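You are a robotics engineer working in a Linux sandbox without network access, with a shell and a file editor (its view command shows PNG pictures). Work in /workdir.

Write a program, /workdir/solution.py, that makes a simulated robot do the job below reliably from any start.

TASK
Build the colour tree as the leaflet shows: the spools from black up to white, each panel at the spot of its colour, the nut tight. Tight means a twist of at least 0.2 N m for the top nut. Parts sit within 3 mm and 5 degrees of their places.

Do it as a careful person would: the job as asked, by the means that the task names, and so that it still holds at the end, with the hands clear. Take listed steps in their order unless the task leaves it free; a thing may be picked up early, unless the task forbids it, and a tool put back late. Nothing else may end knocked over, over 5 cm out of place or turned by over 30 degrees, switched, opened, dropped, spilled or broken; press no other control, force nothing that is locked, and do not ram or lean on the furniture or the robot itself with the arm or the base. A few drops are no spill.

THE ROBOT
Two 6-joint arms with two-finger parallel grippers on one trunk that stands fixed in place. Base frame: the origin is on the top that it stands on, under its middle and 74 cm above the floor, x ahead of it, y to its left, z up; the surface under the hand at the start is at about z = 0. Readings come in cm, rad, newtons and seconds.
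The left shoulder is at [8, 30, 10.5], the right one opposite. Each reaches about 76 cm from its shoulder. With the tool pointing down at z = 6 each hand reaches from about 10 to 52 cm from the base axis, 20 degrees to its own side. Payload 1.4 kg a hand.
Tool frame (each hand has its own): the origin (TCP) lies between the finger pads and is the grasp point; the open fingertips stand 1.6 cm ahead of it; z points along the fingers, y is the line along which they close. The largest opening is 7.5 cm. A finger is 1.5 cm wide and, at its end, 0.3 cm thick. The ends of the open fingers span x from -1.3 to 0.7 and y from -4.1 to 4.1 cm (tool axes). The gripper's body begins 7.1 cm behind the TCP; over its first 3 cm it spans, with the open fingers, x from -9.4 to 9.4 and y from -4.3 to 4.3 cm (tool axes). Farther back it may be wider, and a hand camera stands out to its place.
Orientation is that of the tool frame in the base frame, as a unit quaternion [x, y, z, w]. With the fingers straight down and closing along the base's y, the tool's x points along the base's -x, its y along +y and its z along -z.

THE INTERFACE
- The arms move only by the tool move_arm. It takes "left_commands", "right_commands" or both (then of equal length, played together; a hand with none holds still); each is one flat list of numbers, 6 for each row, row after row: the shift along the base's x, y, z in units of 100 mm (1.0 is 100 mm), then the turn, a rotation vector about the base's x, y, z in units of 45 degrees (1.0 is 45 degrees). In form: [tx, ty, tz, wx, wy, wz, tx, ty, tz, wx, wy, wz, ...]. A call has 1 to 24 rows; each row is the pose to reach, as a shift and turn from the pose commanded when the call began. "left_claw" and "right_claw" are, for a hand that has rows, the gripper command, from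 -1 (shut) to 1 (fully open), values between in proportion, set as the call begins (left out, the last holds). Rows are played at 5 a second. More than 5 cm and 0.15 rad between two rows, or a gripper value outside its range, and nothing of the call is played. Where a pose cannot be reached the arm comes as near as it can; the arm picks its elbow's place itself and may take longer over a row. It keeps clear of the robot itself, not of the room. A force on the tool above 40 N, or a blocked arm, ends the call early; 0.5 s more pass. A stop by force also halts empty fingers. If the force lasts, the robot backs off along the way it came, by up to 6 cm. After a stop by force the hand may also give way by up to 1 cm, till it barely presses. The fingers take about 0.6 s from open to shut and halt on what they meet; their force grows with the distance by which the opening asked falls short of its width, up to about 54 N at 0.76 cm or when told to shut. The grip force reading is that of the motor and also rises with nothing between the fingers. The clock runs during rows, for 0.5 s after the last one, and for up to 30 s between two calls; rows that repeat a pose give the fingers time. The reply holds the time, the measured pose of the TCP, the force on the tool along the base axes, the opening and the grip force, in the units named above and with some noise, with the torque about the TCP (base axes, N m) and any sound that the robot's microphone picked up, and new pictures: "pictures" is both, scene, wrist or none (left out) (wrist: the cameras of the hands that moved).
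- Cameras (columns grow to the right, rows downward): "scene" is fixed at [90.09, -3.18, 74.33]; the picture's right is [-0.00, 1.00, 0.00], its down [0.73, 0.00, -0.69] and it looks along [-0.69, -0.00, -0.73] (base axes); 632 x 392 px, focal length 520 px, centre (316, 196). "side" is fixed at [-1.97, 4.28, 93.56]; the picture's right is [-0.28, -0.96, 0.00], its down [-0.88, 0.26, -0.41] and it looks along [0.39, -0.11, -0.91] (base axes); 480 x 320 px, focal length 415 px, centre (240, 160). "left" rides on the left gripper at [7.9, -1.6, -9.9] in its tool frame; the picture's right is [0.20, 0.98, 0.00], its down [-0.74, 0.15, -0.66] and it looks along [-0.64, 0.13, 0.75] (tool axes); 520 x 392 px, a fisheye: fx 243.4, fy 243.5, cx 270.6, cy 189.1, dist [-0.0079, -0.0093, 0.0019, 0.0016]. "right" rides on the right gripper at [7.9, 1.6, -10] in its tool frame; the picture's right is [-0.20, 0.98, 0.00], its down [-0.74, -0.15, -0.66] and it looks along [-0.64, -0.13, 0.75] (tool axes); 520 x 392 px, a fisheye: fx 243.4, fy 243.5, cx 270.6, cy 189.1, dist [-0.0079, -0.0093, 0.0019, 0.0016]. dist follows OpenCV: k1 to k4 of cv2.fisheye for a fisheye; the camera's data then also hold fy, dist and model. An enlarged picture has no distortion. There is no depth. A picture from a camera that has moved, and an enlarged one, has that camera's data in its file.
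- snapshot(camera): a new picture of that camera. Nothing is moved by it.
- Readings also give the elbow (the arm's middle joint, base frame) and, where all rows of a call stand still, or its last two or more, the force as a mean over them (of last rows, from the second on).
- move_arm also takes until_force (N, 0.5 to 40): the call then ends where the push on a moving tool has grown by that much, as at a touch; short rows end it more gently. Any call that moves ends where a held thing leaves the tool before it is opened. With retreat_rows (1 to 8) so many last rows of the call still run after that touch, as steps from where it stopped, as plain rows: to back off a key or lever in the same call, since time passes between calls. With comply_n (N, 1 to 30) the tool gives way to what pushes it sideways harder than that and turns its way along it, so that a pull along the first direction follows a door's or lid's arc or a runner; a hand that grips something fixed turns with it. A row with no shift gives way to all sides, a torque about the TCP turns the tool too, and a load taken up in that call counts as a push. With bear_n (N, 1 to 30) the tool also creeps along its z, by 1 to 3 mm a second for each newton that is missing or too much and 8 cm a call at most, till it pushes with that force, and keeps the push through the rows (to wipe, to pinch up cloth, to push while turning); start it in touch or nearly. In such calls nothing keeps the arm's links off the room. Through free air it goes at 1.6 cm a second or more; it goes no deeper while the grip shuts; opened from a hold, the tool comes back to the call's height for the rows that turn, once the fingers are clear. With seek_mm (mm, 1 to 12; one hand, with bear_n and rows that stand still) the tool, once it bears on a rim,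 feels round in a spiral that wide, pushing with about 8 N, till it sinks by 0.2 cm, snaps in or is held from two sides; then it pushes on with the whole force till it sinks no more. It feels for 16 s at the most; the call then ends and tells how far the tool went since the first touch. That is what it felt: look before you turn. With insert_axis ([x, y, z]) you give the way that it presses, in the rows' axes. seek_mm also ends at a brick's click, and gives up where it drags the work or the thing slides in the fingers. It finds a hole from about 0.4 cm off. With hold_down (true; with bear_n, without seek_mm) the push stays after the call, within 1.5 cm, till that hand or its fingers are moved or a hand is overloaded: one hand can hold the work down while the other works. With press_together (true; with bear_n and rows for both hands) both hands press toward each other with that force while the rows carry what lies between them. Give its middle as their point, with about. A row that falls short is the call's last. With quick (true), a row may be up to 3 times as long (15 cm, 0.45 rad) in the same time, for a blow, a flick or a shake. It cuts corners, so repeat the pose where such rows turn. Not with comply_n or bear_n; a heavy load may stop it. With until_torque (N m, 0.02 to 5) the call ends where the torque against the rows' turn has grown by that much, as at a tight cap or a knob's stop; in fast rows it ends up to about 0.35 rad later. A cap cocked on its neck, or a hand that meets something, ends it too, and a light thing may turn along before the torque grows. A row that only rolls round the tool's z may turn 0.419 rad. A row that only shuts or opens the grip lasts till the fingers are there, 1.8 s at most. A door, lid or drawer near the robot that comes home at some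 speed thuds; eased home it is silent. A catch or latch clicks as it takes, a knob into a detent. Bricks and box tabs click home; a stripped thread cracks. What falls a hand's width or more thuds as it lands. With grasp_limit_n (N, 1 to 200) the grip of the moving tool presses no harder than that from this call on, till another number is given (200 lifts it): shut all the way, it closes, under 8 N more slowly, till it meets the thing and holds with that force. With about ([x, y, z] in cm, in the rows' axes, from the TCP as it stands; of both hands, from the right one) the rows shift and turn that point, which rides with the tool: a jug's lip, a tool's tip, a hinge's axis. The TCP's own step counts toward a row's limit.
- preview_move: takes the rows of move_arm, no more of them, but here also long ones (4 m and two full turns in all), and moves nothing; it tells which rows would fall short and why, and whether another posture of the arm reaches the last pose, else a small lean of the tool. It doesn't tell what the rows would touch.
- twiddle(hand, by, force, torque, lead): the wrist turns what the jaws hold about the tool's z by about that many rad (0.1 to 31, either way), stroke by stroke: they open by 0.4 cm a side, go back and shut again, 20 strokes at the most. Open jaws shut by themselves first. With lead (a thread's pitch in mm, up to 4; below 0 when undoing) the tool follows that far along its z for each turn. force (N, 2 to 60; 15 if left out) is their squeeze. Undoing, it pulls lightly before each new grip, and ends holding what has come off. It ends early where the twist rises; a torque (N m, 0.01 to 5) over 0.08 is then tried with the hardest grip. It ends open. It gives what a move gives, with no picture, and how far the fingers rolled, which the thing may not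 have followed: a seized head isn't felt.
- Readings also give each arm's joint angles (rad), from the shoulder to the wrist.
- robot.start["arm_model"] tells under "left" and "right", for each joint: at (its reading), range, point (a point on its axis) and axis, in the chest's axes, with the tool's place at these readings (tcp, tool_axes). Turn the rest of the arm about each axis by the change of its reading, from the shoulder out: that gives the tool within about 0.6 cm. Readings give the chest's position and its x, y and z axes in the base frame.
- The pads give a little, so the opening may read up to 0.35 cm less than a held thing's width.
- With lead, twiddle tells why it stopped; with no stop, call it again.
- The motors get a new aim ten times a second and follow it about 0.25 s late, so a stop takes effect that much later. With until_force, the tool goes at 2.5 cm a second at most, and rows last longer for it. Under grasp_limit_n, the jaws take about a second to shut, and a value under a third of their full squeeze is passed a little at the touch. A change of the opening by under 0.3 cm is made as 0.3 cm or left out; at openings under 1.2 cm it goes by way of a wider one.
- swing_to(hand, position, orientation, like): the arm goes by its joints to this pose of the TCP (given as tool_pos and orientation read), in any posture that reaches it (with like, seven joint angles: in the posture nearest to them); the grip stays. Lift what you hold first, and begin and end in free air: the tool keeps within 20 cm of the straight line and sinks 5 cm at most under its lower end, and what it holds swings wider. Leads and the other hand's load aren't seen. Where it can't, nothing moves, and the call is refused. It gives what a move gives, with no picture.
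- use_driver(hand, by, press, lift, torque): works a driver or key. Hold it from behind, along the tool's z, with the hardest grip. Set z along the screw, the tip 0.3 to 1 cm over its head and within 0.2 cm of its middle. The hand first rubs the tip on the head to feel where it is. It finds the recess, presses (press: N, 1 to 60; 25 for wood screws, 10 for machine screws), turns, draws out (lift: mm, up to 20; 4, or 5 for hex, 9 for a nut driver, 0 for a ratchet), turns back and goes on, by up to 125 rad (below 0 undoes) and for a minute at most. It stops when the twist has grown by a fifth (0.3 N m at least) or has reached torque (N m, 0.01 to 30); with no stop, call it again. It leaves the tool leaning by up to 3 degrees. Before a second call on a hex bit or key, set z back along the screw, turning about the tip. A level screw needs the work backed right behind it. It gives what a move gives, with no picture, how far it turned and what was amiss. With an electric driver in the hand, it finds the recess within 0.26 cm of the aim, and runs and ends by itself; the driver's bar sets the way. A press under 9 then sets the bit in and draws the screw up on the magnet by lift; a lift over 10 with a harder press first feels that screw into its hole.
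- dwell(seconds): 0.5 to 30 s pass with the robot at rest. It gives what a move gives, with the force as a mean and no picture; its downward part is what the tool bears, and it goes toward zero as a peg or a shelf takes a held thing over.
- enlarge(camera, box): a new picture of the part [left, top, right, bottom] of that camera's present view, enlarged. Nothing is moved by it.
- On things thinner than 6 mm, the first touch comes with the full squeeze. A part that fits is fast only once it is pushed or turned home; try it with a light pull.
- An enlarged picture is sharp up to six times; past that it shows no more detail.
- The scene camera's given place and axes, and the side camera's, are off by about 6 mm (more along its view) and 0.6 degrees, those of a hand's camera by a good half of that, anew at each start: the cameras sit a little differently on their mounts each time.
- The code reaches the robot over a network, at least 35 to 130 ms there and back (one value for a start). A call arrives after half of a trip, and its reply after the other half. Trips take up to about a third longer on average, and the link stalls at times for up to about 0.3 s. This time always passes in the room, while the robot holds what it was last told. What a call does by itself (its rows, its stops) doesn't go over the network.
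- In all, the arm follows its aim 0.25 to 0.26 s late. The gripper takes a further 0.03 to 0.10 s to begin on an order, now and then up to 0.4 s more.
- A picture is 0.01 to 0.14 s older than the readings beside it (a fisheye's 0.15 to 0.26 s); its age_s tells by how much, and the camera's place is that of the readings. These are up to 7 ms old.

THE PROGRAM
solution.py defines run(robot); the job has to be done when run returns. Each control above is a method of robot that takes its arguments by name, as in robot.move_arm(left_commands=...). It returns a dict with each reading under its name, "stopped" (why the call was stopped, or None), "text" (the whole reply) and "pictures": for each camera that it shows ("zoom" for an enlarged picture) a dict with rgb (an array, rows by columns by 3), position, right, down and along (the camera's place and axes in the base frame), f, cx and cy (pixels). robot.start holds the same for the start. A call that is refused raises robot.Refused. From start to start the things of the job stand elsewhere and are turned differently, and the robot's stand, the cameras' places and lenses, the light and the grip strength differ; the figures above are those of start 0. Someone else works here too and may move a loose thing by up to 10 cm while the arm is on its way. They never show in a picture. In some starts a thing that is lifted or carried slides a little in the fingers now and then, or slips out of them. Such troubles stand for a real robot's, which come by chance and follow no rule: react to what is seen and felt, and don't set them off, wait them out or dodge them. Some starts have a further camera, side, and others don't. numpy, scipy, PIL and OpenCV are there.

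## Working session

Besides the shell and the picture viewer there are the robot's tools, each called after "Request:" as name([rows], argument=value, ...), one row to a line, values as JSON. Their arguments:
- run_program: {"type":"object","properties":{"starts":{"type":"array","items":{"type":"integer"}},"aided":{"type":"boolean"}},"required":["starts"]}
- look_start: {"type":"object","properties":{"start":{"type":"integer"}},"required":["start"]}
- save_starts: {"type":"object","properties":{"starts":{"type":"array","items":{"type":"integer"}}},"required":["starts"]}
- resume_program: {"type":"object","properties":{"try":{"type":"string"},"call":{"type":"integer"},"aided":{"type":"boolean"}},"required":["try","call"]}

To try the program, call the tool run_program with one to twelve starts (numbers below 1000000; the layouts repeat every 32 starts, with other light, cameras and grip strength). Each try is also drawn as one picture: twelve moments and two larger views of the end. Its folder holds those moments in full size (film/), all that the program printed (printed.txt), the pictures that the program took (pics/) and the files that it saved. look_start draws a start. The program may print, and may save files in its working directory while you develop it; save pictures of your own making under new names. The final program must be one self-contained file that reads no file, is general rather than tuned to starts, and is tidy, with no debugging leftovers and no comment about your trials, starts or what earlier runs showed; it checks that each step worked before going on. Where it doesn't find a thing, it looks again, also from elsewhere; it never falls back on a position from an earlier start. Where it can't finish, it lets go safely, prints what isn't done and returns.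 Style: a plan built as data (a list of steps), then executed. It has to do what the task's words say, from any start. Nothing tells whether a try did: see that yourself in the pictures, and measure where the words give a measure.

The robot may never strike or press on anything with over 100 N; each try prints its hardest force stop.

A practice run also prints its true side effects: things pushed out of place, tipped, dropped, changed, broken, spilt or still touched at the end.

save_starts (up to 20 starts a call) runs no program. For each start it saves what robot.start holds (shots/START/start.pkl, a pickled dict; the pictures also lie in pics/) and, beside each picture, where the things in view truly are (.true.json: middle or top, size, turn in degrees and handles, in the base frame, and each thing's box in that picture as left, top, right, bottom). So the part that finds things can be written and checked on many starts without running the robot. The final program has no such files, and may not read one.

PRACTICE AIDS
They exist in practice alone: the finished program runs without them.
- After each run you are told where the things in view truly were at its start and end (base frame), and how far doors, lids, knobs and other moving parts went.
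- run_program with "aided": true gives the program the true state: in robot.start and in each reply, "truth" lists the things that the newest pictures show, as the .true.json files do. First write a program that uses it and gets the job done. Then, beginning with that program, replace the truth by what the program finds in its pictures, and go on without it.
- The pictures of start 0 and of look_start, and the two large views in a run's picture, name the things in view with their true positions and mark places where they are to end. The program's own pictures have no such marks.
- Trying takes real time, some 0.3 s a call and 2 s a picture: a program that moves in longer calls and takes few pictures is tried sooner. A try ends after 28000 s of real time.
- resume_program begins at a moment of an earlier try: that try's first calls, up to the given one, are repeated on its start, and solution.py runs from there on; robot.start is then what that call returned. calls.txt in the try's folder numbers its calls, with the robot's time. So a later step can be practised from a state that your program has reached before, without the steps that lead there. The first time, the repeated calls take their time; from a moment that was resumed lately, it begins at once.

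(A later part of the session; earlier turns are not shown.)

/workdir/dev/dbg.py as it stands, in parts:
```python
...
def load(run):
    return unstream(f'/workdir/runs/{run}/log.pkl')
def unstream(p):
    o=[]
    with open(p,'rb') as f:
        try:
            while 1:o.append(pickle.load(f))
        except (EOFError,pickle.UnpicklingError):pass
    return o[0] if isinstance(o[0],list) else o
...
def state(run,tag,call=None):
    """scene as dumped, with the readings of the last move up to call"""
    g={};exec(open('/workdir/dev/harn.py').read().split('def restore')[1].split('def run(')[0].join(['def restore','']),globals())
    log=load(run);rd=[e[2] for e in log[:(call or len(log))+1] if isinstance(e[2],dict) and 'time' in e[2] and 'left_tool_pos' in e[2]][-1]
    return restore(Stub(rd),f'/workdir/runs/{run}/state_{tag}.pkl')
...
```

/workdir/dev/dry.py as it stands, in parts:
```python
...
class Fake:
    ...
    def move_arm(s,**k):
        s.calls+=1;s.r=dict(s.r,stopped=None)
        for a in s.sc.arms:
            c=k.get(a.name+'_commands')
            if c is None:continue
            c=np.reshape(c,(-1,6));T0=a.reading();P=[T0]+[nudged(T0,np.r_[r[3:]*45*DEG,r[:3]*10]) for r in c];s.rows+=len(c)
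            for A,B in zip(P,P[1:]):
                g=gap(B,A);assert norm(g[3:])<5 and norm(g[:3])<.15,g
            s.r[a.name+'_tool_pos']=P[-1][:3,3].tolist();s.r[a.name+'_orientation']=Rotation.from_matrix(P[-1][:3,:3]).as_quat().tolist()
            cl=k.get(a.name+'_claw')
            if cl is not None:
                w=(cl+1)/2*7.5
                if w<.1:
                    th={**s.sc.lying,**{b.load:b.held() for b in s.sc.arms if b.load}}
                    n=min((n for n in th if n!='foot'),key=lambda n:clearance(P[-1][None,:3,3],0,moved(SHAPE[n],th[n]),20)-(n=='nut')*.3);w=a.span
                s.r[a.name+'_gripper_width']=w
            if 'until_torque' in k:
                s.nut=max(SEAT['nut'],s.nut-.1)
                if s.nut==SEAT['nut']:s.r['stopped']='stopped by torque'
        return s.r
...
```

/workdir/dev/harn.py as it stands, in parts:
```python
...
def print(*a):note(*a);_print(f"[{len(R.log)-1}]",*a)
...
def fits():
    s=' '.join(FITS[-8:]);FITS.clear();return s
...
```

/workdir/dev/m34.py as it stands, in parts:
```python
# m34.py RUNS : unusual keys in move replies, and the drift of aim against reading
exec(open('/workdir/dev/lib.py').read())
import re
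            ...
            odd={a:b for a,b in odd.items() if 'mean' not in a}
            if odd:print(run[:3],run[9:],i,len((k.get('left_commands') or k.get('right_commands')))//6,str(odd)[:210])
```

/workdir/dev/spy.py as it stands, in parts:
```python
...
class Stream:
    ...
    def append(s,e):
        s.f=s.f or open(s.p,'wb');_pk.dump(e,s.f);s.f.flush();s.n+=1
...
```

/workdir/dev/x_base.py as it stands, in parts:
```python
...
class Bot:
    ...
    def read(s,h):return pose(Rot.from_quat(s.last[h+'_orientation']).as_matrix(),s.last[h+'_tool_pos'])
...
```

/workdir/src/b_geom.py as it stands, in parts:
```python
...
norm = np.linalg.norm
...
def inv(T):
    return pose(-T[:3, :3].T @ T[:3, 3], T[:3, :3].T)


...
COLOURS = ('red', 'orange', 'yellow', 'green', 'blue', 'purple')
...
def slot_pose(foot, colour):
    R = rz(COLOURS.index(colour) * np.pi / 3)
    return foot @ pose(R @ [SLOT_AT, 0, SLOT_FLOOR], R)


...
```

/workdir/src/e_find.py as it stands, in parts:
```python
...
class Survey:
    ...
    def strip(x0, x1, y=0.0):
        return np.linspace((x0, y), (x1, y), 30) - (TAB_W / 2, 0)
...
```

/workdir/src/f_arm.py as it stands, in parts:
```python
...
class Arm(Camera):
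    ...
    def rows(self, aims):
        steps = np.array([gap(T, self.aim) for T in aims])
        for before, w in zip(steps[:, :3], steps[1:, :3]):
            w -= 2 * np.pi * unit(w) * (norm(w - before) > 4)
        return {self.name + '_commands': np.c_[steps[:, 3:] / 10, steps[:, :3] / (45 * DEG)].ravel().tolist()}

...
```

```bash
cd /workdir; cat dev/harn.py dev/spy.py dev/e9.py dev/e15.py build.sh dev/ed.py
```

```text
# ---- dev harness: truth-based survey, state saving, error notes
import os as _os
R=None
QUIET=[]
_print=print
def note(*a):
    with open('notes.txt','a') as f:_print(f"[{len(R.log)-1}]",*a,file=f)
def print(*a):note(*a);_print(f"[{len(R.log)-1}]",*a)
def terr(sc,name,T,ref=True):
    t=R.truth.get(LONG[name])
    if not t:return ''
    c=at(T,(2,0,6.75) if name in COLOURS else (0,0,HEIGHT[name]/2))
    return f"err{c-np.array(t['centre'])} tilt {lean(T)/DEG:.1f}/{t['tilt']}"+(f" yaw {wrap(heading(T[:3,0])-t['yaw']*DEG)/DEG:.1f}" if name in COLOURS else '')
_fit=fit;FITS=[]
RECS=Stream('fits.pkl')
_model_of=model_of
def model_of(name,*a):
    m=_model_of(name,*a);m.name=name;return m
_tree=Scene.tree
def _tr(self):
    m=_tree(self);m.name='foot';m.parts={n:inv(self.lying['foot'])@self.lying[n] for n in self.built};return m
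Scene.tree=_tr
_sits=sits_well
def sits_well(sc,name):
    FITS.clear();ok=None
    try:ok=_sits(sc,name);return ok
    finally:g=gap(inv(sc.place_of(name))@sc.lying[name],np.eye(4));note(' sits',name,ok,fits(),g[3:],(g[:3]/DEG).round(1))
_picture=Camera.picture
def _pic(self,frame=None):
    v=_picture(self,frame);v.tag=len(R.log)-1;return v
Camera.picture=_pic
def fit(views,model,prior,cov,blockers=(),*a,**k):
    f=_fit(views,model,prior,cov,blockers,*a,**k);FITS.append(f"{f.support:.2f}/{f.count}")
    n=getattr(model,'name',None)
    RECS.append(dict(views=[(v.tag,v.T.copy()) for v in views],name=n,parts=getattr(model,'parts',None),prior=prior,cov=cov,blockers=[(np.float32(b.corners),np.float32(b.planes)) for b in blockers],T=f.T,support=f.support,truth=R.truth.get(LONG.get(n)),call=len(R.log)-1))
    return f
def fits():
    s=' '.join(FITS[-8:]);FITS.clear();return s
_locate=locate
def locate(cam,name,T,own):
    FITS.clear()
    try:N=_locate(cam,name,T,own)
    except Trouble:note('locate failed',name,fits());raise
    note(' loc',cam.name[0],fits(),gap(N,T)[3:].round(1),terr(cam.scene,name,N));return N
_empty=slot_is_empty
def slot_is_empty(arm,T):
    FITS.clear();a=_empty(arm,T);note(' empty',a,fits(),'cant',round(arm.held()[2,1]/DEG,1));return a
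_watch=watch
_look=look
def look(cams,name,T,own):
    FITS.clear();f=_look(cams,name,T,own)
    if f.count:note(' look',''.join(c.name[0] for c in cams),fits(),gap(f.T,T)[3:].round(1),terr(cams[0].scene,name,f.T))
    return f
def watch(arm,focus,*a):
    FITS.clear();b=arm.held()
    try:N=_watch(arm,focus,*a)
    except Trouble:note('watch failed',fits());raise
    foot=arm.scene.lying['foot'];ref=slot_pose(foot,arm.load) if arm.load in COLOURS else foot
    rel=inv(ref)@N
    ax=rotvec(rel[:3,:3])/DEG if arm.load in COLOURS else np.array([lean(rel)/DEG])
    note('  w',min(FITS),len(FITS)//2,rel[:3,3],ax.round(1),'Fz',round(arm.scene.readings[arm.name+'_contact_force'][2]));return N
def audit(sc):
    if LONG['foot'] not in R.truth:return note('found',sorted(set(LONG)-set(sc.lying)),'missing')
    F=true_pose(R.truth[LONG['foot']],'foot');g=gap(sc.lying['foot'],F);A=F@inv(sc.lying['foot']);o=[]
    for n in (*COLOURS,*RADIUS):
        if n in sc.built or sc.holder(n):continue
        if n not in sc.lying:o.append(n[:3]+' MISSING');continue
        if LONG[n] not in R.truth:o.append(n[:3]+' ?');continue
        t=R.truth[LONG[n]];T=A@sc.lying[n];d=norm(at(T,(2,0,6.75) if n in COLOURS else (0,0,HEIGHT[n]/2))-t['centre']);y=wrap(heading(T[:3,0])-t['yaw']*DEG)/DEG
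        o.append(f"{n[:3]} {d:.1f}"+(f"/{y:.0f}" if n in COLOURS else ''))
    note('survey foot',g[3:5].round(1),round(g[2]/DEG,1),' '.join(o),'base',[a.errors[15:17].round(1).tolist() for a in sc.arms],'t',round(sc.readings['time']))
_survey=survey
def survey(sc,*a):
    import fcntl
    FITS.clear();lock=open(f'/tmp/lock{_os.getpid()%4}','w');fcntl.flock(lock,fcntl.LOCK_EX)
    try:_survey(sc,*a);audit(sc)
    finally:blurred.cache_clear();_ct.CDLL('libc.so.6').malloc_trim(0);lock.close()
_register=Camera.register
def _reg(self,views):
    f=_register(self,views)
    if not self.scene.built and not any(a.load for a in self.scene.arms):REG.append(f"{self.name[:2]}{FITS[-1]}")
    return f
REG=[];Camera.register=_reg
PLAN=[s._replace(action=survey) if s.action is _survey else s for s in PLAN]
_carry=carry_out
def carry_out(sc,step):
    k=[s.title for s in PLAN].index(step.title);note('>',step.title)
    if k>1:dump(sc,k)
    return _carry(sc,step)
_regain=regain_footing
def regain_footing(sc,*a):
    note('regain');return _regain(sc,*a)
def resume(r,path,k):
    sc=restore(r,path)
    for i,step in enumerate(PLAN[k:],k):
        if not carry_out(sc,step):return give_up(sc,PLAN[i:])
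_run=run
def main(r):_run(r)
import ctypes as _ct
def dump(sc,tag):
    st=dict(sc={k:v for k,v in sc.__dict__.items() if k not in('robot','arms','fixed','readings','fixtures')},cams={c.name:{k:v for k,v in c.__dict__.items() if k not in('scene',)} for c in sc.arms+sc.fixed})
    for c in st['cams'].values():c['lens']=dict(c['lens'].__dict__,rgb=None)
    st['call']=len(R.log)-1;_pk.dump(st,open(f'state_{tag}.pkl','wb'))
def restore(r,path):
    st=_pk.load(open(path,'rb'));sc=Scene.__new__(Scene);sc.__dict__.update(st['sc']);sc.built=set(sc.built);sc.__dict__.setdefault('fallen',set());sc.tried=collections.defaultdict(list);sc.robot,sc.readings=r,r.start;sc.dice=np.random.default_rng(0);sc.fence();sc.arms,sc.fixed=[],[]
    for n,d in st['cams'].items():
        c=(Arm if n in BASES else Camera).__new__(Arm if n in BASES else Camera);c.__dict__.update(d);c.scene=sc
        c.lens=View.__new__(View);c.lens.__dict__.update(d['lens']);(sc.arms if n in BASES else sc.fixed).append(c)
    return sc
def run(robot):
    global R
    R=Spy(robot)
    try:main(R)
    except Exception:note(_tb.format_exc());_print(_tb.format_exc()[-300:])
    note('cpu',round(_time.process_time()))


# ---- dev only: logs every call for replay
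import pickle as _pk, traceback as _tb, time as _time
class Stream:
    def __init__(s,p):s.p=p;s.f=None;s.n=0
    def append(s,e):
        s.f=s.f or open(s.p,'wb');_pk.dump(e,s.f);s.f.flush();s.n+=1
    def __len__(s):return s.n
class Spy:
    def __init__(s,robot):
        s._r=robot;s.start=robot.start;s.Refused=robot.Refused;s.log=Stream('log.pkl');s.log.append(('start',{},robot.start));s.truth={}
        s._see(robot.start)
    def _see(s,r):
        for t in r.get('truth',[]) or []:s.truth[t['name']]=t
    def __getattr__(s,name):
        f=getattr(s._r,name)
        def g(**k):
            try:r=f(**k)
            except s.Refused as e:
                s.log.append((name,k,'REFUSED '+str(e)));raise
            s._see(r)
            slim={a:b for a,b in r.items() if a!='text' or name!='move_arm' or r.get('stopped') or 'sound' in b or 'seek_mm' in k}
            if r.get('pictures'):slim['pictures']={c:dict(p,rgb=cv2.imencode('.png',np.ascontiguousarray(p['rgb']),[cv2.IMWRITE_PNG_COMPRESSION,1])[1]) for c,p in r['pictures'].items()}
            s.log.append((name,dict(k),slim));return r
        return g
    def save(s):pass
LONG={'foot':'colour tree foot','disc':'top disc','nut':'top nut',**{c:c+' colour panel' for c in COLOURS},**{c:c+' spool' for c in SPOOLS}}
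def true_pose(t,name):
    R=rz(t['yaw']*DEG);c=np.array(t['centre'],float)
    if name in COLOURS:return pose(c-R@[2,0,6.75],R)
    return pose([c[0],c[1],t['foot_top_z'][0]],R)
np.set_printoptions(precision=2,suppress=True,linewidth=170)
def main(r):
    sc=restore(r,'/workdir/runs/011_start0/state_yellow_held.pkl');arm=sc.arms[1];name='yellow'
    slot=slot_pose(sc.lying['foot'],name);depth=FOOT_H-SLOT_FLOOR
    mouth=at(slot,list(itertools.product((-1.9,0,1.9),(-.4,.4),(depth+.1,depth+1.5))))
    arm.go(slot_entry(slot)@inv(arm.grip));post_observer(sc.other(arm),slot,mouth)
    S=mouth,[sc.other(arm)]
    def w(tag):
        b=inv(slot)@arm.held();T=inv(slot)@_watch(arm,*S)
        print(tag,'read',b[:3,3],'seen',T[:3,3],(rotvec(T[:3,:3])/DEG).round(1),'lead',((arm.joints(arm.aim)-arm.joints())/DEG).round(1));return T
    w('entry');bring(arm,shifted(slot,(depth+1.5)*Z));w('top');dump(sc,'top')
    low=shifted(arm.aim,-1.0*Z)
    for k in range(7):
        arm.send([shifted(low,z*Z) for z in (.5,1,1.5,1.5)])
        arm.send([shifted(low,z*Z) for z in (1.2,.9,.6,.4,.2,.1,0,0)])
        T=w('stroke')
        if k in(2,4):low=shifted(low,slot[:3,:3]@((0,0,depth+.4)-T[:3,3]))
    for off in((0,0),(0,.2),(.2,-.2),(-.15,-.1),(.3,.3)):
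        bring(arm,slot@pose((*off,depth+.35)));w('hover')
        t0=arm.scene.readings['time']
        st=arm.send([arm.aim]*2,bear_n=6,seek_mm=5,insert_axis=[0,0,-1])
        print(st,round(arm.scene.readings['time']-t0,1),arm.scene.readings['text'][:260].split('\n')[0])
        arm.aim=arm.reading();w('seek')
        arm.glide(shifted(arm.tool(),2.2*Z),.5);w('up')
def main(r):
    sc=Scene(r);raise_hands(sc);clear_hands(sc)
    st=_pk.load(open('/workdir/runs/032_start35/state_6.pkl','rb'))
    for a in sc.arms:a.errors=st['cams'][a.name]['errors']
    T=st['sc']['lying']['white'];a=sc.arms[0];out=[]
    import re
    for tilt in (-12,-24,-35,-42,-50):
        Rr=ry(np.pi-tilt*DEG);h=pose(.5*Z-Rr@(-.7,0,FINGERTIP),Rr);o=[]
        for k,Yw in enumerate(YAWS):
            G=T@Yw@h;q=posture(a.base(),G)
            if a.room(q)<-.05:continue
            qq=posture(a.base(),np.array([T@approach('white',Yw@h),G]));aims=a.aims(np.r_[np.linspace(a.joints(),qq[0],12)[1:],qq[1:]])
            t=r.preview_move(**a.rows(aims))['text'];m=re.search(r'row (\d+): (.*?); short by (\S+)',t)
            o.append(f"{k*12}:r{a.room(q):.2f}/f{a.clearance(q[None],FIXTURES,5)[0]:.1f}/k{a.clearance(q[None],a.keep_out(),5)[0]:.1f}/"+(f"{m[1]}{m[2][-5:]}{m[3]}" if m else 'OK'))
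        print(tilt,' '.join(o))
#!/bin/bash
# build.sh            -> final program
# build.sh dev/exp.py -> program + spy + experiment
cd /workdir
if [ -z "$1" ]; then cat src/*.py > solution.py; else cat src/*.py dev/spy.py "$@" > solution.py; fi
python3 -c "import ast;ast.parse(open('solution.py').read())"
def sub(p,a,b):
    p='/workdir/'+(p if '/' in p else 'src/'+p);s=open(p).read();assert s.count(a)==1,(p,a,s.count(a));open(p,'w').write(s.replace(a,b))
def app(p,b):
    open('/workdir/src/'+p,'a').write(b)
```

```bash
cd /workdir; export OMP_NUM_THREADS=1 OPENBLAS_NUM_THREADS=1; cat dev/m28.py; cat dev/lib.py | head -60; cat dev/dbg.py | head -60; ls runs | tail -22
```

```text
# hover -> push outcome for panels, from the notes
import re,glob,sys
rows=[]
for f in sorted(sum((glob.glob(f'/workdir/runs/{p}*/notes.txt') for p in sys.argv[1:]),[])):
    prev=None;step=''
    for l in open(f):
        if '> ' in l[:10]:step=l.split('> ')[1].strip();prev=None
        m=re.search(r' w (\S+) (\d) \[(.*?)\] \[(.*?)\] Fz (\S+)',l)
        if m and 'panel' in step:
            p=[float(x) for x in m[3].split()];a=[float(x) for x in m[4].split()];F=int(m[5])
            if prev and 1.66<prev[0][2]<2.08 and abs(prev[0][1])<.11 and (p[2]<1.3 or F>=6):rows.append((f.split('/')[-2][-2:],step.split()[2][:3],prev[0],prev[1],p,F))
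            prev=p,a
ok=[r for r in rows if r[4][2]<1.3];print(len(ok),len(rows))
print('ok y',sorted(round(r[2][1],2) for r in ok))
for r in rows:
    if r[4][2]>=1.3 and r[0]!='36':print(r)
import glob as _g
for _f in sorted(_g.glob('/workdir/src/*.py'))+['/workdir/dev/spy.py','/workdir/dev/dbg.py']:exec(compile(open(_f).read(),_f,'exec'))
import pickle,json,glob,time,sys
def draw(view,model,T,blockers=(),scale=1,im=None,col=None):
    if im is None:im=cv2.resize(np.uint8(np.clip(255*(view.rgb/255)**.8,0,255)),None,fx=scale,fy=scale,interpolation=cv2.INTER_CUBIC)
    s=Samples(view,model,T,blockers)
    if len(s.uv):
        o,w=s.candidates(3);m=(w*np.exp(-.5*o**2)).max(1)
        for u,k in zip(s.uv,m):
            cv2.circle(im,tuple(np.int32(((u+.5)*scale-.5)*16)),16,col or ((0,255,0) if k>.5 else (255,255,0) if k>.2 else (255,0,255)),-1,cv2.LINE_AA,4)
    return im
def sheet(ims,path,cols=3):
    h=max(i.shape[0] for i in ims);w=max(i.shape[1] for i in ims);rows=(len(ims)+cols-1)//cols
    M=np.zeros((h*rows,w*cols,3),np.uint8)
    for k,i in enumerate(ims):M[k//cols*h:k//cols*h+i.shape[0],k%cols*w:k%cols*w+i.shape[1]]=i
    cv2.imwrite(path,M[...,::-1])
np.set_printoptions(precision=2,suppress=True,linewidth=170)

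def load(run):
    return unstream(f'/workdir/runs/{run}/log.pkl')
def unstream(p):
    o=[]
    with open(p,'rb') as f:
        try:
            while 1:o.append(pickle.load(f))
        except (EOFError,pickle.UnpicklingError):pass
    return o[0] if isinstance(o[0],list) else o
def pic(p):
    return p if p['rgb'].ndim==3 else dict(p,rgb=cv2.imdecode(p['rgb'],cv2.IMREAD_COLOR))
class Stub:
    def __init__(s,start):s.start=start
def truths(run):
    th={}
    for n,k,r in load(run):
        if isinstance(r,dict):
            for t in r.get('truth') or []:th.setdefault(t['name'],t)
    return {n:true_pose(th[l],n) for n,l in LONG.items() if l in th}
class Replay:
    class Refused(Exception):pass
    class Done(BaseException):pass
    def __init__(s,run,upto=None):
        s.log=[e for e in load(run) if e[0]!='mark'];s.start=s.log[0][2];s.i=0;s.upto=upto or len(s.log)-1
    def __getattr__(s,name):
        def g(**k):
            if s.i>=s.upto:raise s.Done('end')
            s.i+=1;n,kk,r=s.log[s.i]
            if n!=name or kk.get('camera')!=k.get('camera'):raise s.Done(f'diverged at {s.i}: {n} vs {name}')
            if isinstance(r,str):raise s.Refused(r)
            return dict(r,text=r.get('text',''),pictures={c:pic(p) for c,p in (r.get('pictures') or {}).items()})
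        return g
class Recs:
    def __init__(s,d):
        d=d if d[0]=='/' else '/workdir/runs/'+d
        s.log=unstream(d+'/log.pkl');s.r=unstream(d+'/fits.pkl')
    def views(s,rec):
        out=[]
        for tag,T in rec['views']:
            v=View(pic(list(s.log[tag][2]['pictures'].values())[0]));v.T=T.copy();out.append(v)
        return out
    def model(s,rec):return tree_model(rec.get('parts') or {}) if rec['name']=='foot' else model_of(rec['name'])
    def blockers(s,rec):return [Solid(np.float64(c),np.float64(p)) for c,p in rec['blockers']]
    def show(s,rec,k=-1,T=None,scale=1):
031_start33
032_start33
032_start35
032_start46
033_start35
034_start32
034_start34
034_start35
034_start36
034_start37
034_start38
034_start39
034_start41
034_start42
034_start43
035_start36
035_start38
035_start41
035_start66
035_start70
035_start76
035_start77
```

```bash
cd /workdir; export OMP_NUM_THREADS=1 OPENBLAS_NUM_THREADS=1; cat > dev/m36.py <<'E'
# pushes of panels: seen hover, seen result, reading's sink
exec(open('/workdir/dev/lib.py').read())
import re
for f in sorted(sum((glob.glob(f'/workdir/runs/{p}*/notes.txt') for p in sys.argv[1:]),[])):
    run=f.split('/')[-2];prev=None;step='';log=None;o=[]
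    for l in open(f):
        if '> ' in l[:10]:step=l.split('> ')[1].strip();prev=None
        m=re.search(r'\[(\d+)\] +w (\S+) (\d) \[(.*?)\] \[(.*?)\] Fz (\S+)',l)
        if m and 'panel' in step:
            c=int(m[1]);p=[float(x) for x in m[4].split()];a=[float(x) for x in m[5].split()];F=int(m[6])
            if prev:
                log=log or load(run)
                mv=[i for i in range(prev[0]+1,c) if log[i][0]=='move_arm']
                if len(mv)==1:
                    k=log[mv[0]][1];side='left' if 'left_commands' in k else 'right';rows=np.reshape(k[side+'_commands'],(-1,6))
                    if len(rows)==6 and rows[-1,2]<-.05:
                        j=max(i for i in range(mv[0]) if log[i][0]=='move_arm')
                        d=np.subtract(log[mv[0]][2][side+'_tool_pos'],log[j][2][side+'_tool_pos'])
                        dF=log[mv[0]][2][side+'_contact_force'][2]-log[j][2][side+'_contact_force'][2]
                        o.append(f"{run[-2:]} {step.split()[2][:3]} {'IN ' if p[2]<1.25 else 'out'} hov{np.array(prev[1])} end{np.array(p)} dread {d[2]:.2f} dF {dF:.0f}")
            prev=c,p,a
    print('\n'.join(o))
E
python3 dev/m36.py 035 | cut -c1-110
```

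```text
36 yel IN  hov[-0.01  0.04  1.84] end[0.03 0.05 0.93] dread -0.90 dF 0
36 ora IN  hov[-0.02 -0.03  1.9 ] end[ 0.03 -0.04  1.02] dread -0.86 dF 1
36 red IN  hov[-0.02  0.    1.82] end[-0.05  0.01  0.9 ] dread -0.88 dF 1
36 pur IN  hov[-0.04  0.04  1.91] end[-0.04 -0.12  0.9 ] dread -0.93 dF -1
36 gre IN  hov[-0.04 -0.03  1.72] end[-0.03  0.06  0.8 ] dread -0.89 dF -0

41 yel IN  hov[-0.06  0.01  1.97] end[-0.05 -0.02  1.14] dread -0.81 dF 1
41 ora IN  hov[0.01 0.08 1.92] end[-0.05  0.    1.03] dread -0.90 dF -1
41 red IN  hov[-0.08  0.01  1.89] end[-0.06 -0.11  1.  ] dread -0.83 dF 1
41 pur IN  hov[-0.01  0.01  1.83] end[0.22 0.34 0.85] dread -0.88 dF -1
41 blu out hov[0.01 0.01 1.81] end[-0.06  0.01  1.63] dread -0.36 dF 10
41 blu out hov[0.05 0.04 1.94] end[-0.08  0.03  1.64] dread -0.46 dF 12
41 blu out hov[ 0.06 -0.03  1.84] end[ 0.1  -0.01  1.6 ] dread -0.34 dF 10
41 blu out hov[-0.01  0.04  1.79] end[0.09 0.06 1.6 ] dread -0.33 dF 11
41 blu out hov[-0.06 -0.03  1.78] end[-0.01 -0.01  1.6 ] dread -0.31 dF 12
41 blu out hov[-0.01 -0.03  1.84] end[-0.1   0.    1.61] dread -0.38 dF 9
41 blu out hov[ 0.08 -0.02  1.93] end[ 0.12 -0.05  1.65] dread -0.41 dF 9
41 blu out hov[-0.04 -0.02  1.91] end[-0.08 -0.02  1.67] dread -0.42 dF 11
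41 blu out hov[ 0.02 -0.    1.86] end[ 0.05 -0.02  1.67] dread -0.36 dF 11
41 blu out hov[-0.01  0.02  1.85] end[-0.03 -0.    1.71] dread -0.33 dF 10
41 blu out hov[-0.01  0.02  1.87] end[0.04 0.01 1.55] dread -0.42 dF 8
41 blu out hov[-0.04  0.04  1.83] end[0.44 0.11 1.52] dread -0.36 dF 7
41 blu out hov[-0.11  0.    1.89] end[ 0.36 -0.02  1.55] dread -0.42 dF 9
41 blu out hov[-0.27 -0.01  1.78] end[0.26 0.03 1.5 ] dread -0.30 dF 8
41 blu out hov[-0.39  0.04  2.04] end[-0.3   0.12  1.52] dread -0.59 dF 10
41 blu out hov[0.04 0.01 1.94] end[0.07 0.02 1.56] dread -0.50 dF 7
41 blu out hov[-0.   -0.01  1.97] end[ 0.11 -0.01  1.59] dread -0.47 dF 9
41 blu out hov[-0.08 -0.01  1.91] end[ 0.1  -0.02  1.59] dread -0.42 dF 9
41 blu out hov[-0.24  0.05  1.83] end[0.11 0.02 1.58] dread -0.34 dF 8
41 blu out hov[-0.28  0.06  1.87] end[0.11 0.03 1.58] dread -0.36 dF 8
66 yel IN  hov[-0.    0.01  1.77] end[-0.   -0.    0.94] dread -0.89 dF -1
66 ora IN  hov[-0.    0.05  1.84] end[0.01 0.01 1.  ] dread -0.81 dF 0
66 red IN  hov[-0.03 -0.    1.85] end[0.01 0.01 0.9 ] dread -0.97 dF 0
66 pur IN  hov[0.04 0.02 1.83] end[0.05 0.11 0.99] dread -0.84 dF -1
66 blu out hov[0.01 0.04 1.77] end[-0.1   0.16  1.46] dread -0.39 dF 14
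66 blu out hov[ 0.06 -0.11  1.87] end[-0.08 -0.11  1.58] dread -0.38 dF 10
66 blu IN  hov[0.07 0.04 1.83] end[-0.06  0.32  0.86] dread -0.91 dF -0
66 gre IN  hov[0.04 0.02 1.76] end[0.01 0.04 0.92] dread -0.85 dF 0
70 yel IN  hov[-0.02 -0.01  1.79] end[-0.01 -0.03  1.01] dread -0.82 dF -0
70 ora IN  hov[-0.03  0.06  1.9 ] end[-0.01  0.03  1.04] dread -0.83 dF 1
70 red IN  hov[-0.04 -0.05  1.75] end[ 0.02 -0.    0.81] dread -0.80 dF 0
70 pur IN  hov[0.02 0.02 1.98] end[-0.03  0.05  1.07] dread -0.82 dF -0
70 blu IN  hov[ 0.   -0.05  1.77] end[-0.    0.03  0.91] dread -0.81 dF 1
70 gre IN  hov[-0.03 -0.02  1.92] end[-0.07 -0.18  0.96] dread -0.90 dF -0
76 yel IN  hov[-0.02  0.02  1.75] end[-0.02  0.07  0.88] dread -0.87 dF 0
76 ora IN  hov[0.01 0.06 1.74] end[0.05 0.03 0.89] dread -0.88 dF -1
76 red IN  hov[-0.06 -0.02  1.75] end[-0.06 -0.01  0.91] dread -0.81 dF 1
76 pur IN  hov[-0.01  0.    1.92] end[0.01 0.02 0.93] dread -0.97 dF 0
76 blu out hov[-0.04  0.02  1.87] end[0.04 0.06 1.56] dread -0.41 dF 13
76 blu out hov[ 0.05 -0.02  1.98] end[ 0.02 -0.01  1.53] dread -0.55 dF 10
76 blu out hov[0.   0.07 1.76] end[0.1  0.07 1.61] dread -0.27 dF 11
76 blu out hov[-0.04  0.05  1.72] end[-0.05  0.11  1.57] dread -0.34 dF 12
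76 blu out hov[-0.07 -0.04  1.75] end[ 0.01 -0.01  1.66] dread -0.25 dF 12
76 blu out hov[-0.08 -0.17  1.89] end[-0.04 -0.19  1.67] dread -0.34 dF 11
76 blu out hov[-0.04  0.05  1.82] end[-0.04  0.18  1.55] dread -0.40 dF 10
76 blu out hov[ 0.01 -0.05  1.97] end[-0.02  0.12  1.52] dread -0.59 dF 11
76 blu IN  hov[ 0.02 -0.03  1.8 ] end[0.19 0.19 0.89] dread -0.86 dF -0
76 gre IN  hov[-0.04  0.    1.88] end[0.03 0.05 1.15] dread -0.77 dF 0
77 yel IN  hov[ 0.01 -0.    1.9 ] end[-0.02 -0.03  1.06] dread -0.81 dF 0
77 ora IN  hov[-0.03 -0.04  1.91] end[-0.06 -0.06  1.1 ] dread -0.83 dF 0
77 red IN  hov[-0.07 -0.03  1.97] end[ 0.06 -0.33  1.03] dread -0.92 dF -1
77 pur out hov[-0.03  0.    1.86] end[-0.09  0.11  1.46] dread -0.48 dF 8
77 pur IN  hov[ 0.01 -0.03  1.8 ] end[0.12 0.28 0.7 ] dread -0.98 dF -0
77 blu IN  hov[-0.01  0.03  1.8 ] end[0.01 0.2  0.85] dread -0.97 dF 1
77 gre IN  hov[-0.02  0.04  2.03] end[-0.02  0.01  1.11] dread -0.89 dF 0
```

```bash
cd /workdir; export OMP_NUM_THREADS=1 OPENBLAS_NUM_THREADS=1; cat > dev/m37.py <<'E'
# how well do the readings foretell what the next watch sees?
exec(open('/workdir/dev/lib.py').read())
import re
allD={True:[],False:[]}
for f in sorted(sum((glob.glob(f'/workdir/runs/{p}*/notes.txt') for p in sys.argv[1:]),[])):
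    run=f.split('/')[-2];recs=[(r['call'],r['name'],r['prior']) for r in unstream(f'/workdir/runs/{run}/fits.pkl')]
    prev=None;step=''
    for l in open(f):
        if '> ' in l[:10]:step=l.split('> ')[1].strip();prev=None;n=0
        m=re.search(r'\[(\d+)\] +w (\S+) (\d) \[(.*?)\] \[(.*?)\] Fz (\S+)',l)
        if m:
            c=int(m[1]);p=np.array([float(x) for x in m[4].split()]);F=int(m[6])
            rr=[r for r in recs if r[0]==c and r[1]!='foot'];ff=[r for r in recs if r[0]<=c and r[1]=='foot']
            if rr and prev is not None:
                name=rr[0][1];foot=ff[-1][2];ref=slot_pose(foot,name) if name in COLOURS else foot
                pred=(inv(ref)@rr[0][2])[:3,3];top=1.52 if name in COLOURS else 16.3
                if top+.15<p[2]<top+.7 and F<6 and top+.15<prev[2]<top+.7:allD[name in COLOURS].append(np.r_[p-pred,norm(p-prev),n])
            prev=p;n+=1
for k,D in allD.items():
    D=np.array(D);print(k,len(D),'median abs',np.median(np.abs(D[:,:3]),0).round(3),'p90',np.percentile(np.abs(D[:,:3]),90,axis=0).round(3))
    for lo,hi in((0,.1),(.1,.25),(.25,.5),(.5,9)):
        E=D[(D[:,3]>=lo)&(D[:,3]<hi)]
        if len(E):print('  move',lo,hi,len(E),np.median(np.abs(E[:,:3]),0).round(3),np.percentile(np.abs(E[:,:3]),90,axis=0).round(3))
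E
python3 dev/m37.py 035; grep -n " w \|^\[[0-9]*\] >" runs/035_start70/notes.txt | sed -n 1,75p | cut -c1-90
```

```text
True 150 median abs [0.02 0.04 0.02] p90 [0.07 0.1  0.06]
  move 0 0.1 15 [0.01 0.03 0.01] [0.03 0.14 0.03]
  move 0.1 0.25 55 [0.02 0.05 0.02] [0.07 0.1  0.05]
  move 0.25 0.5 61 [0.03 0.04 0.03] [0.07 0.1  0.07]
  move 0.5 9 19 [0.04 0.07 0.04] [0.07 0.11 0.06]
False 45 median abs [0.04 0.02 0.01] p90 [0.12 0.06 0.03]
  move 0.1 0.25 13 [0.03 0.02 0.02] [0.08 0.06 0.03]
  move 0.25 0.5 30 [0.04 0.03 0.01] [0.12 0.06 0.04]
  move 0.5 9 2 [0.04 0.03 0.01] [0.06 0.04 0.01]
1:[0] > raise the hands
2:[2] > find the parts
4:[83] > put the black spool on the rod
7:[104]   w 0.58/126 2 [-0.06  0.27 18.1 ] [0.5] Fz -2
8:[113]   w 0.59/108 2 [-0.02 -0.3  16.66] [1.2] Fz 2
9:[121]   w 0.54/129 2 [-0.16 -0.1  16.72] [0.5] Fz 2
10:[129]   w 0.54/138 2 [ 0.02 -0.03 16.59] [0.5] Fz 1
11:[137]   w 0.53/138 2 [ 0.02 -0.02 15.56] [0.4] Fz 1
13:[149] > put the dark grey spool on the rod
16:[171]   w 0.52/153 2 [-0.12 -0.3  18.08] [0.3] Fz -2
17:[180]   w 0.52/147 2 [ 0.06  0.18 16.8 ] [0.8] Fz 1
18:[188]   w 0.54/144 2 [-0.03  0.06 16.78] [1.1] Fz 2
19:[196]   w 0.51/138 2 [-0.03  0.05 15.61] [1.1] Fz 1
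21:[208] > put the middle grey spool on the rod
24:[227]   w 0.62/280 1 [-0.14 -0.22 18.09] [0.4] Fz -1
25:[233]   w 0.64/320 1 [ 0.23  0.26 16.87] [0.6] Fz 1
26:[238]   w 0.62/315 1 [-0.05 -0.1  16.74] [0.7] Fz 1
27:[243]   w 0.62/348 1 [ 0.   -0.01 15.6 ] [0.9] Fz 2
29:[254] > put the light grey spool on the rod
32:[274]   w 0.59/270 2 [-0.15 -0.12 18.15] [0.5] Fz -1
33:[283]   w 0.56/291 2 [ 0.22  0.17 16.83] [0.6] Fz 2
34:[291]   w 0.56/298 2 [ 0.05 -0.03 16.72] [0.9] Fz 1
35:[299]   w 0.56/328 2 [-0.   -0.05 15.64] [0.9] Fz 2
37:[309] > put the white spool on the rod
40:[331]   w 0.68/258 2 [-0.04  0.27 18.31] [0.8] Fz 0
41:[340]   w 0.67/286 2 [-0.01 -0.27 16.63] [1.1] Fz 1
42:[348]   w 0.68/280 2 [-0.13 -0.04 16.72] [1.] Fz 2
43:[353]   w 0.69/316 1 [-0.02 -0.12 15.62] [0.9] Fz 1
45:[362] > put the yellow panel in its slot
68:[452]   w 0.63/196 4 [1.44 0.16 3.18] [0.4 0.3 0.9] Fz 0
69:[465]   w 0.60/163 3 [-0.01 -0.28  2.29] [-0.5  0.2  0.4] Fz 0
70:[477]   w 0.38/164 4 [-0.06  0.08  1.98] [-0.3  0.3  0.3] Fz 1
71:[489]   w 0.35/159 4 [-0.04 -0.04  1.66] [-0.5  0.3  0.1] Fz 0
72:[501]   w 0.36/157 4 [-0.02 -0.01  1.79] [-0.5  0.3  0. ] Fz 1
73:[516]   w 0.55/127 4 [-0.01 -0.03  1.01] [-0.4  0.3  0.1] Fz 1
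75:[531] > put the orange panel in its slot
82:[568]   w 0.66/186 4 [ 1.37 -0.03  2.94] [0.1 0.5 0.4] Fz 0
83:[584]   w 0.64/177 4 [-0.36 -0.28  1.87] [-1.   0.9  0.4] Fz 2
84:[599]   w 0.65/183 4 [-0.13  0.08  1.86] [ 0.3  0.2 -0.2] Fz 1
85:[614]   w 0.63/186 4 [-0.08  0.13  1.91] [ 0.5  0.1 -0.2] Fz 2
86:[629]   w 0.63/186 4 [-0.03  0.06  1.9 ] [ 0.6 -0.  -0.3] Fz 0
87:[644]   w 0.59/156 4 [-0.01  0.03  1.04] [ 0.5 -0.  -0.3] Fz 1
89:[656] > put the red panel in its slot
96:[692]   w 0.67/857 3 [ 0.41 -0.08  2.48] [0.2 5.  0.1] Fz 0
97:[705]   w 0.69/681 3 [-0.12  0.39  2.19] [ 0.8  0.3 -0.3] Fz 1
98:[717]   w 0.68/630 3 [-0.14 -0.06  1.94] [0.9 0.5 0.2] Fz 1
99:[729]   w 0.62/12 3 [-0.04 -0.05  1.75] [1.1 0.5 0.6] Fz 1
100:[741]   w 0.00/0 3 [ 0.02 -0.    0.81] [0.7 0.4 0.4] Fz 1
102:[753] > put the purple panel in its slot
125:[842]   w 0.63/350 3 [ 1.56 -0.01  2.57] [0.2 1.6 0.4] Fz -1
126:[858]   w 0.54/291 4 [ 0.28 -0.11  2.13] [-0.  -0.5  0.6] Fz 2
127:[873]   w 0.45/57 4 [-0.09 -0.09  1.73] [-0.  -0.2  0.7] Fz 1
128:[888]   w 0.51/323 4 [0.07 0.01 1.85] [-0.  -0.4  0.5] Fz 0
129:[903]   w 0.51/63 4 [0.02 0.02 1.98] [-0.  -0.5  0.5] Fz 1
130:[915]   w 0.48/246 3 [-0.03  0.05  1.07] [ 0.1 -0.5  0.4] Fz 1
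132:[929] > put the blue panel in its slot
144:[986]   w 0.52/415 3 [ 1.64 -0.16  2.79] [-0.9  0.9  0.2] Fz 0
145:[999]   w 0.53/427 3 [-0.16  0.06  2.61] [-0.3  0.7 -0.3] Fz 1
146:[1011]   w 0.53/318 3 [-0.18  0.13  1.79] [ 0.4  0.9 -0.1] Fz 1
147:[1023]   w 0.53/323 3 [ 0.   -0.05  1.77] [0.4 0.7 0.3] Fz 1
148:[1035]   w 0.52/306 3 [-0.    0.03  0.91] [0.6 0.7 0.4] Fz 2
154:[1079] > put the green panel in its slot
161:[1116]   w 0.60/162 2 [ 1.24 -0.08  2.99] [0.2 0.7 0. ] Fz 0
162:[1126]   w 0.56/1109 2 [-0.26 -0.36  2.02] [-0.6  0.7  0.3] Fz 1
163:[1135]   w 0.57/1100 2 [0.03 0.12 2.15] [-0.2  0.5  0.2] Fz 1
164:[1144]   w 0.56/1077 2 [-0.05 -0.03  1.66] [-0.6  0.6  0.3] Fz 1
165:[1153]   w 0.56/1092 2 [-0.03 -0.02  1.92] [-0.5  0.6  0.3] Fz 1
166:[1162]   w 0.49/21 2 [-0.07 -0.18  0.96] [-1.   0.7 -1. ] Fz 1
168:[1173] > put the disc on the rod
```

```bash
cd /workdir; grep -n -A26 "> put the white" runs/035_start77/notes.txt | cut -c1-130; echo; for r in 035_start77 035_start76 035_start36 034_start35 034_start37 034_start42; do grep -A16 "> screw" runs/$r/notes.txt | grep " w \|Trouble" | cut -c1-80; echo; done
```

```text
37:[277] > put the white spool on the rod
38-[282]  loc l 0.61/170 [0.1 0.1 0. ] err[0.18 0.04 0.03] tilt 0.3/0
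39-[288]  loc l 0.63/154 [ 0.1  0.1 -0. ] err[0.22 0.09 0.01] tilt 0.4/0
40-[296]   w 0.61/255 2 [-0.16 -0.17 17.94] [0.7] Fz -2
41-[305]   w 0.59/274 2 [-0.05  0.25 16.72] [0.9] Fz 1
42-[313]   w 0.17/69 2 [ 0.33  0.32 16.72] [1.] Fz 2
43-[318]   w 0.56/274 1 [ 0.08 -0.04 16.68] [0.7] Fz 0
44-[323]   w 0.44/297 1 [-0.17 -0.51 16.4 ] [0.8] Fz 11
45-[333] watch failed 0.82/398 0.85/558 0.44/284 0.16/72
46-[333] Trouble with "put the white spool on the rod": the cameras do not see it where it should be
47-[333] regain
48-[414] survey foot [0.2 0. ] -0.3 red 0.4/1 ora 0.4/0 yel 0.4/1 gre 0.1/1 blu 0.7/1 pur 0.3/-0 dis 0.2 nut 0.4 base [[1.5, -0.7]
49-[420]  loc l 0.62/154 [ 0.2  0.1 -0.1] err[ 0.04 -0.01 -0.08] tilt 16.7/17
50-[428]   w 0.59/257 2 [ 0.03  0.2  17.95] [0.7] Fz 0
51-[437]   w 0.58/283 2 [ 0.03  0.24 16.64] [0.9] Fz 2
52-[445]   w 0.58/274 2 [ 0.05  0.02 16.67] [1.] Fz 1
53-[450]   w 0.64/308 1 [ 0.09  0.02 15.69] [0.8] Fz 2
54-[459]  sits white True 0.79/484 0.88/473 0.70/225 0.76/168 [-0.05  0.03 -0.03] [-0.3 -0.   0. ]
55-[459] > put the yellow panel in its slot
56-[465]  look r 0.72/296 [-0.3  0.2 -0. ] err[ 0.04  0.13 -0.1 ] tilt 1.6/2 yaw 0.5
57-[468]  look ss 0.88/145 [ 0.2 -0.3 -0. ] err[ 0.24 -0.09 -0.16] tilt 2.1/2 yaw 0.3
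58-[470]  loc r 0.78/166 [ 0.1 -0.2  0. ] err[ 0.14 -0.04 -0.11] tilt 1.9/2 yaw 0.4
59-[475]  empty True 0.97/18 cant -0.1
60-[476]  look ss 0.88/149 [ 0.1 -0.1 -0.2] err[ 0.31 -0.18 -0.29] tilt 1.0/1 yaw -0.4
61-[478]  loc r 0.79/153 [-0.   0.1 -0. ] err[ 0.15 -0.03 -0.09] tilt 0.9/1 yaw 0.2
62-[479]  look ss 0.86/149 [ 0.1 -0.2 -0.1] err[ 0.28 -0.15 -0.23] tilt 1.0/1 yaw -0.5
63-[481]  loc r 0.78/153 [0. 0. 0.] err[ 0.17 -0.02 -0.08] tilt 0.9/1 yaw 0.2

[1268]   w 0.63/277 2 [-0.24  0.01 18.12] [0.5] Fz 1
[1274]   w 0.60/328 1 [-0.06  0.31 16.55] [1.2] Fz 1
[1282]   w 0.62/328 2 [-0.08  0.06 16.67] [0.6] Fz 2
[1290]   w 0.62/328 2 [ 0.02 -0.1  16.71] [0.4] Fz 1
[1298]   w 0.60/332 2 [ 0.08  0.01 16.67] [0.4] Fz 0
[1303]   w 0.54/810 1 [ 0.02  0.01 16.08] [0.3] Fz 6

[2303]   w 0.62/863 2 [ 0.    0.24 18.31] [0.7] Fz 1
[2312]   w 0.61/911 2 [ 0.32  0.1  16.7 ] [1.3] Fz 0
[2320]   w 0.60/887 2 [-0.01 -0.04 16.77] [0.1] Fz 0
[2328]   w 0.56/829 2 [ 0.03  0.07 16.18] [0.2] Fz 8

[1721]   w 0.52/922 3 [ 0.62 -0.13 17.82] [1.] Fz 0
[1730]   w 0.49/914 2 [ 0.56 -0.15 16.45] [1.6] Fz 2
[1738]   w 0.49/888 2 [ 0.13  0.15 16.44] [0.4] Fz 1
[1749]   w 0.50/913 3 [-0.03  0.01 16.67] [0.3] Fz 2
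[1757]   w 0.49/870 2 [ 0.01 -0.   16.21] [0.4] Fz 6
```

```bash
cd /workdir; export OMP_NUM_THREADS=1 OPENBLAS_NUM_THREADS=1; cat > dev/m38.py <<'E'
# slip-outs: when and where
exec(open('/workdir/dev/lib.py').read())
for d in sorted(sum((glob.glob(f'/workdir/runs/{p}*/log.pkl') for p in sys.argv[1:]),[])):
    run=d.split('/')[-2];log=load(run);t0=None
    for i,(n,k,r) in enumerate(log):
        if n=='move_arm' and isinstance(r,dict):
            for s in('left','right'):
                if k.get(s+'_claw')==-1:t0=r['time'];p0=np.array(r[s+'_tool_pos']);i0=i
            if r.get('stopped') and 'left the tool' in r['stopped']:
                s='left' if 'left_commands' in k else 'right'
                print(run,i,'grasped at',i0,p0,'dt',round(r['time']-t0,1),'at',np.array(r[s+'_tool_pos']),r[s+'_gripper_width'],[l for l in r['text'].split('\n') if 'sound' in l])
E
python3 dev/m38.py 032 033 034 035; cat dev/mv.py | head -30
```

```text
035_start38 142 grasped at 138 [45.02 -6.82  2.98] dt 4.2 at [47.37 -5.21 17.52] 0.42 []
035_start41 2155 grasped at 805 [40.69 21.56 14.15] dt 1140.1 at [26.15 22.33 28.86] 0.0 []
035_start66 1277 grasped at 1276 [13.89 -6.4   3.11] dt 3.3 at [13.94 -6.23  6.43] 0.0 []
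035_start66 1391 grasped at 1371 [18.6  -8.46  2.99] dt 22.2 at [25.75 27.6  23.86] 0.0 []
# true moves of things that no hand was near; true final errors
exec(open('/workdir/dev/lib.py').read())
def scan_run(run):
    last={};out=[];rd=None
    with open(f'/workdir/runs/{run}/log.pkl','rb') as f:
      i=-1
      while 1:
        try:n,k,r=pickle.load(f);i+=1
        except Exception:break
        if not isinstance(r,dict):continue
        if 'left_tool_pos' in r:rd=r
        if n=='move_arm' and 'sound' in r.get('text',''):out.append(f"  [{i}] "+[l for l in r['text'].split('\n') if 'sound' in l][0][:90])
        if r.get('stopped') and 'torque' not in r['stopped']:out.append(f"  [{i}] {r['stopped'][:90]}")
        for t in r.get('truth') or []:
            nm=t['name'];c=np.array(t['centre'])
            if nm=='slotted stand':nm+=str(int(c[1]>last.get(LONG['foot'],[0,[0,0]])[1][1]))
            elif nm not in LONG.values():continue
            if nm in last:
                j,c0,t0=last[nm];d=min(norm(np.array(rd[s+'_tool_pos'])-c) for s in BASES);d0=t0['d']
                held=[s for s in BASES if norm(np.array(rd[s+'_tool_pos'])-c)<11 and rd[s+'_gripper_force']>5]
                if (norm(c-c0)>.6 or abs(t['tilt']-t0['tilt'])>8) and not held and not (t0['held'] and norm(c[:2]-c0[:2])<1 and abs(t['tilt']-t0['tilt'])<8):out.append(f"  [{j}-{i}] {nm} {c0}->{c} yaw {t0['yaw']}->{t['yaw']} tilt {t['tilt']} hand {d0:.0f}->{d:.0f}"+' was held'*bool(t0['held']))
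            else:d=min(norm(np.array(rd[s+'_tool_pos'])-c) for s in BASES);held=[]
            last[nm]=i,c,dict(t,d=d,held=held)
    F=last[LONG['foot']][2];F=true_pose(F,'foot');o=[]
    for n in (*COLOURS,*RADIUS):
        if LONG[n] in last:
            _,c,t=last[LONG[n]];want=at(slot_pose(F,n),(2,0,6.75)) if n in COLOURS else at(F,(0,0,SEAT[n]+HEIGHT[n]/2))
            if norm(c-want)>.2 or t['tilt']>1:o.append(f"{n} {norm(c-want):.2f}/{t['tilt']}")
    print(run,'off:',o if len(o)<4 else len(o));print('\n'.join(out[:14]))
for p in sys.argv[1:]:
```

```bash
cd /workdir; grep -rh "File \"" runs/*/notes.txt runs/*/printed.txt 2>/dev/null | head -3; ls runs/035_start41 | head -30; cat dev/dry.py; cat dev/m14.py | head -30
```

```text
  File "solution.py", line 1443, in run
  File "solution.py", line 1455, in main
  File "solution.py", line 1404, in watch
calls.txt
film
film.png
fits.pkl
log.pkl
notes.txt
pics
printed.txt
solution.py
state_10.pkl
state_11.pkl
state_2.pkl
state_3.pkl
state_4.pkl
state_5.pkl
state_6.pkl
state_7.pkl
state_8.pkl
state_9.pkl
# kinematic dry run of the whole plan on saved layouts; vision is mocked by belief
_n=__name__;__name__='x'
exec(open('/workdir/dev/m14.py').read())
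Arm.USUAL=np.zeros(24)
class Fake:
    class Refused(Exception):pass
    def __init__(s,start):s.start=start;s.r={k:v for k,v in start.items() if k!='pictures'};s.r['stopped']=None;s.r['text']='';s.calls=0;s.sc=None;s.nut=16.1;s.rows=0
    def preview_move(s,**k):return dict(text='')
    def move_arm(s,**k):
        s.calls+=1;s.r=dict(s.r,stopped=None)
        for a in s.sc.arms:
            c=k.get(a.name+'_commands')
            if c is None:continue
            c=np.reshape(c,(-1,6));T0=a.reading();P=[T0]+[nudged(T0,np.r_[r[3:]*45*DEG,r[:3]*10]) for r in c];s.rows+=len(c)
            for A,B in zip(P,P[1:]):
                g=gap(B,A);assert norm(g[3:])<5 and norm(g[:3])<.15,g
            s.r[a.name+'_tool_pos']=P[-1][:3,3].tolist();s.r[a.name+'_orientation']=Rotation.from_matrix(P[-1][:3,:3]).as_quat().tolist()
            cl=k.get(a.name+'_claw')
            if cl is not None:
                w=(cl+1)/2*7.5
                if w<.1:
                    th={**s.sc.lying,**{b.load:b.held() for b in s.sc.arms if b.load}}
                    n=min((n for n in th if n!='foot'),key=lambda n:clearance(P[-1][None,:3,3],0,moved(SHAPE[n],th[n]),20)-(n=='nut')*.3);w=a.span
                s.r[a.name+'_gripper_width']=w
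            if 'until_torque' in k:
                s.nut=max(SEAT['nut'],s.nut-.1)
                if s.nut==SEAT['nut']:s.r['stopped']='stopped by torque'
        return s.r
def locate(cam,name,T,own):return T
def look(cams,name,T,own):return Fit(T,own,90,100)
def measure(name,T,cov,focus,cams,*a):
    if name=="nut" and not cams[0].scene.holder("nut"):return shifted(T,(cams[0].scene.robot.nut-T[2,3])*Z)
    return T
def slot_is_empty(*a):return True
def survey(sc,*a):
    for a in sc.arms:a.park()
def dry(s):
    sc=world(s);r=sc.robot=Fake(sc.robot.start);r.sc=sc;t=time.time()
    for a in sc.arms:a.errors=np.zeros(24)
    raise_hands(sc);survey(sc);o=[]
    for st in PLAN[2:]:
        if st.part and st.part not in sc.lying and st.part not in COLOURS:o.append(st.part+'?');continue
        c=r.calls
        try:st.action(sc,*[st.part]*bool(st.part));o.append(f"{(st.part or st.title)[:3]} {r.calls-c}")
        except (Trouble,KeyError) as e:
            o.append(f"[{st.part} FAIL {e} {_tb.extract_tb(e.__traceback__)[2:4] and [f.name for f in _tb.extract_tb(e.__traceback__)[2:5]]}]");sc.lying.pop(st.part,None)
            for a in sc.arms:a.load=None;a.withdraw()
    print(s,' '.join(o),'rows',r.rows,'cpu',round(time.time()-t),flush=True)
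if _n=='__main__':
    for s in sys.argv[1:]:dry(int(s))
exec(open('dev/lib.py').read())
def world(s):
    th={}
    for f in glob.glob(f'shots/{s}/pics/*.true.json'):
        for t in json.load(open(f))['things']:th[t['name']]=t
    sc=Scene(Stub(pickle.load(open(f'shots/{s}/start.pkl','rb'))));sc.lying={n:true_pose(th[l],n) for n,l in LONG.items() if l in th}
    sc.stands={c:sc.lying[c] for c in COLOURS if c in sc.lying};sc.fence();return sc
def desc(h):return f"{np.degrees(np.arctan2(h[0,2],-h[2,2])):.0f}{'+' if h[1,1]>0 else '-'}"
if __name__=='__main__':
  print({c:len(panel_holds(c)[0]) for c in COLOURS})
  for s in map(int,sys.argv[1:]):
    sc=world(s);o=[];t=time.time();foot=sc.lying['foot']
    for n in SPOOLS+('yellow','orange','red','purple','blue','green','disc','nut'):
        if n not in sc.lying:o.append(n[:3]+'?');continue
        try:
            if n in RADIUS:
                arm,h=choose_round_pick(sc,n);direct=rod_merit(arm,n,h).max()>0
                o.append(f"{arm.name[0]}{np.degrees(np.arccos(-h[2,2])):.0f}:{pick_merit(arm,n,sc.lying[n],h[None])[0]:.1f}"+(f"/{rod_merit(arm,n,h).max():.1f}" if direct else 'R'))
                sc.lying[n]=shifted(foot,SEAT[n]*Z)
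            else:
                arm,h=choose_panel_pick(sc,n);d=f"{n[:3]} {arm.name[0]}{desc(h)}:{pick_merit(arm,n,sc.lying[n],h[None])[0]:.1f}";del sc.lying[n]
                for k in range(4):
                    m=slot_merit(arm,n,h[None])[0]
                    if m>0:break
                    arm.load,arm.grip=n,inv(h);h,P=choose_meeting(arm,sc.other(arm));arm.load=None;arm=sc.other(arm);d+=f">{arm.name[0]}{desc(h)}"
                o.append(d+f"/{m:.1f}");sc.lying[n]=slot_pose(foot,n)
        except Trouble as e:o.append(f'{n} FAIL {e}')
    print(s,' '.join(o),round(time.time()-t))
```

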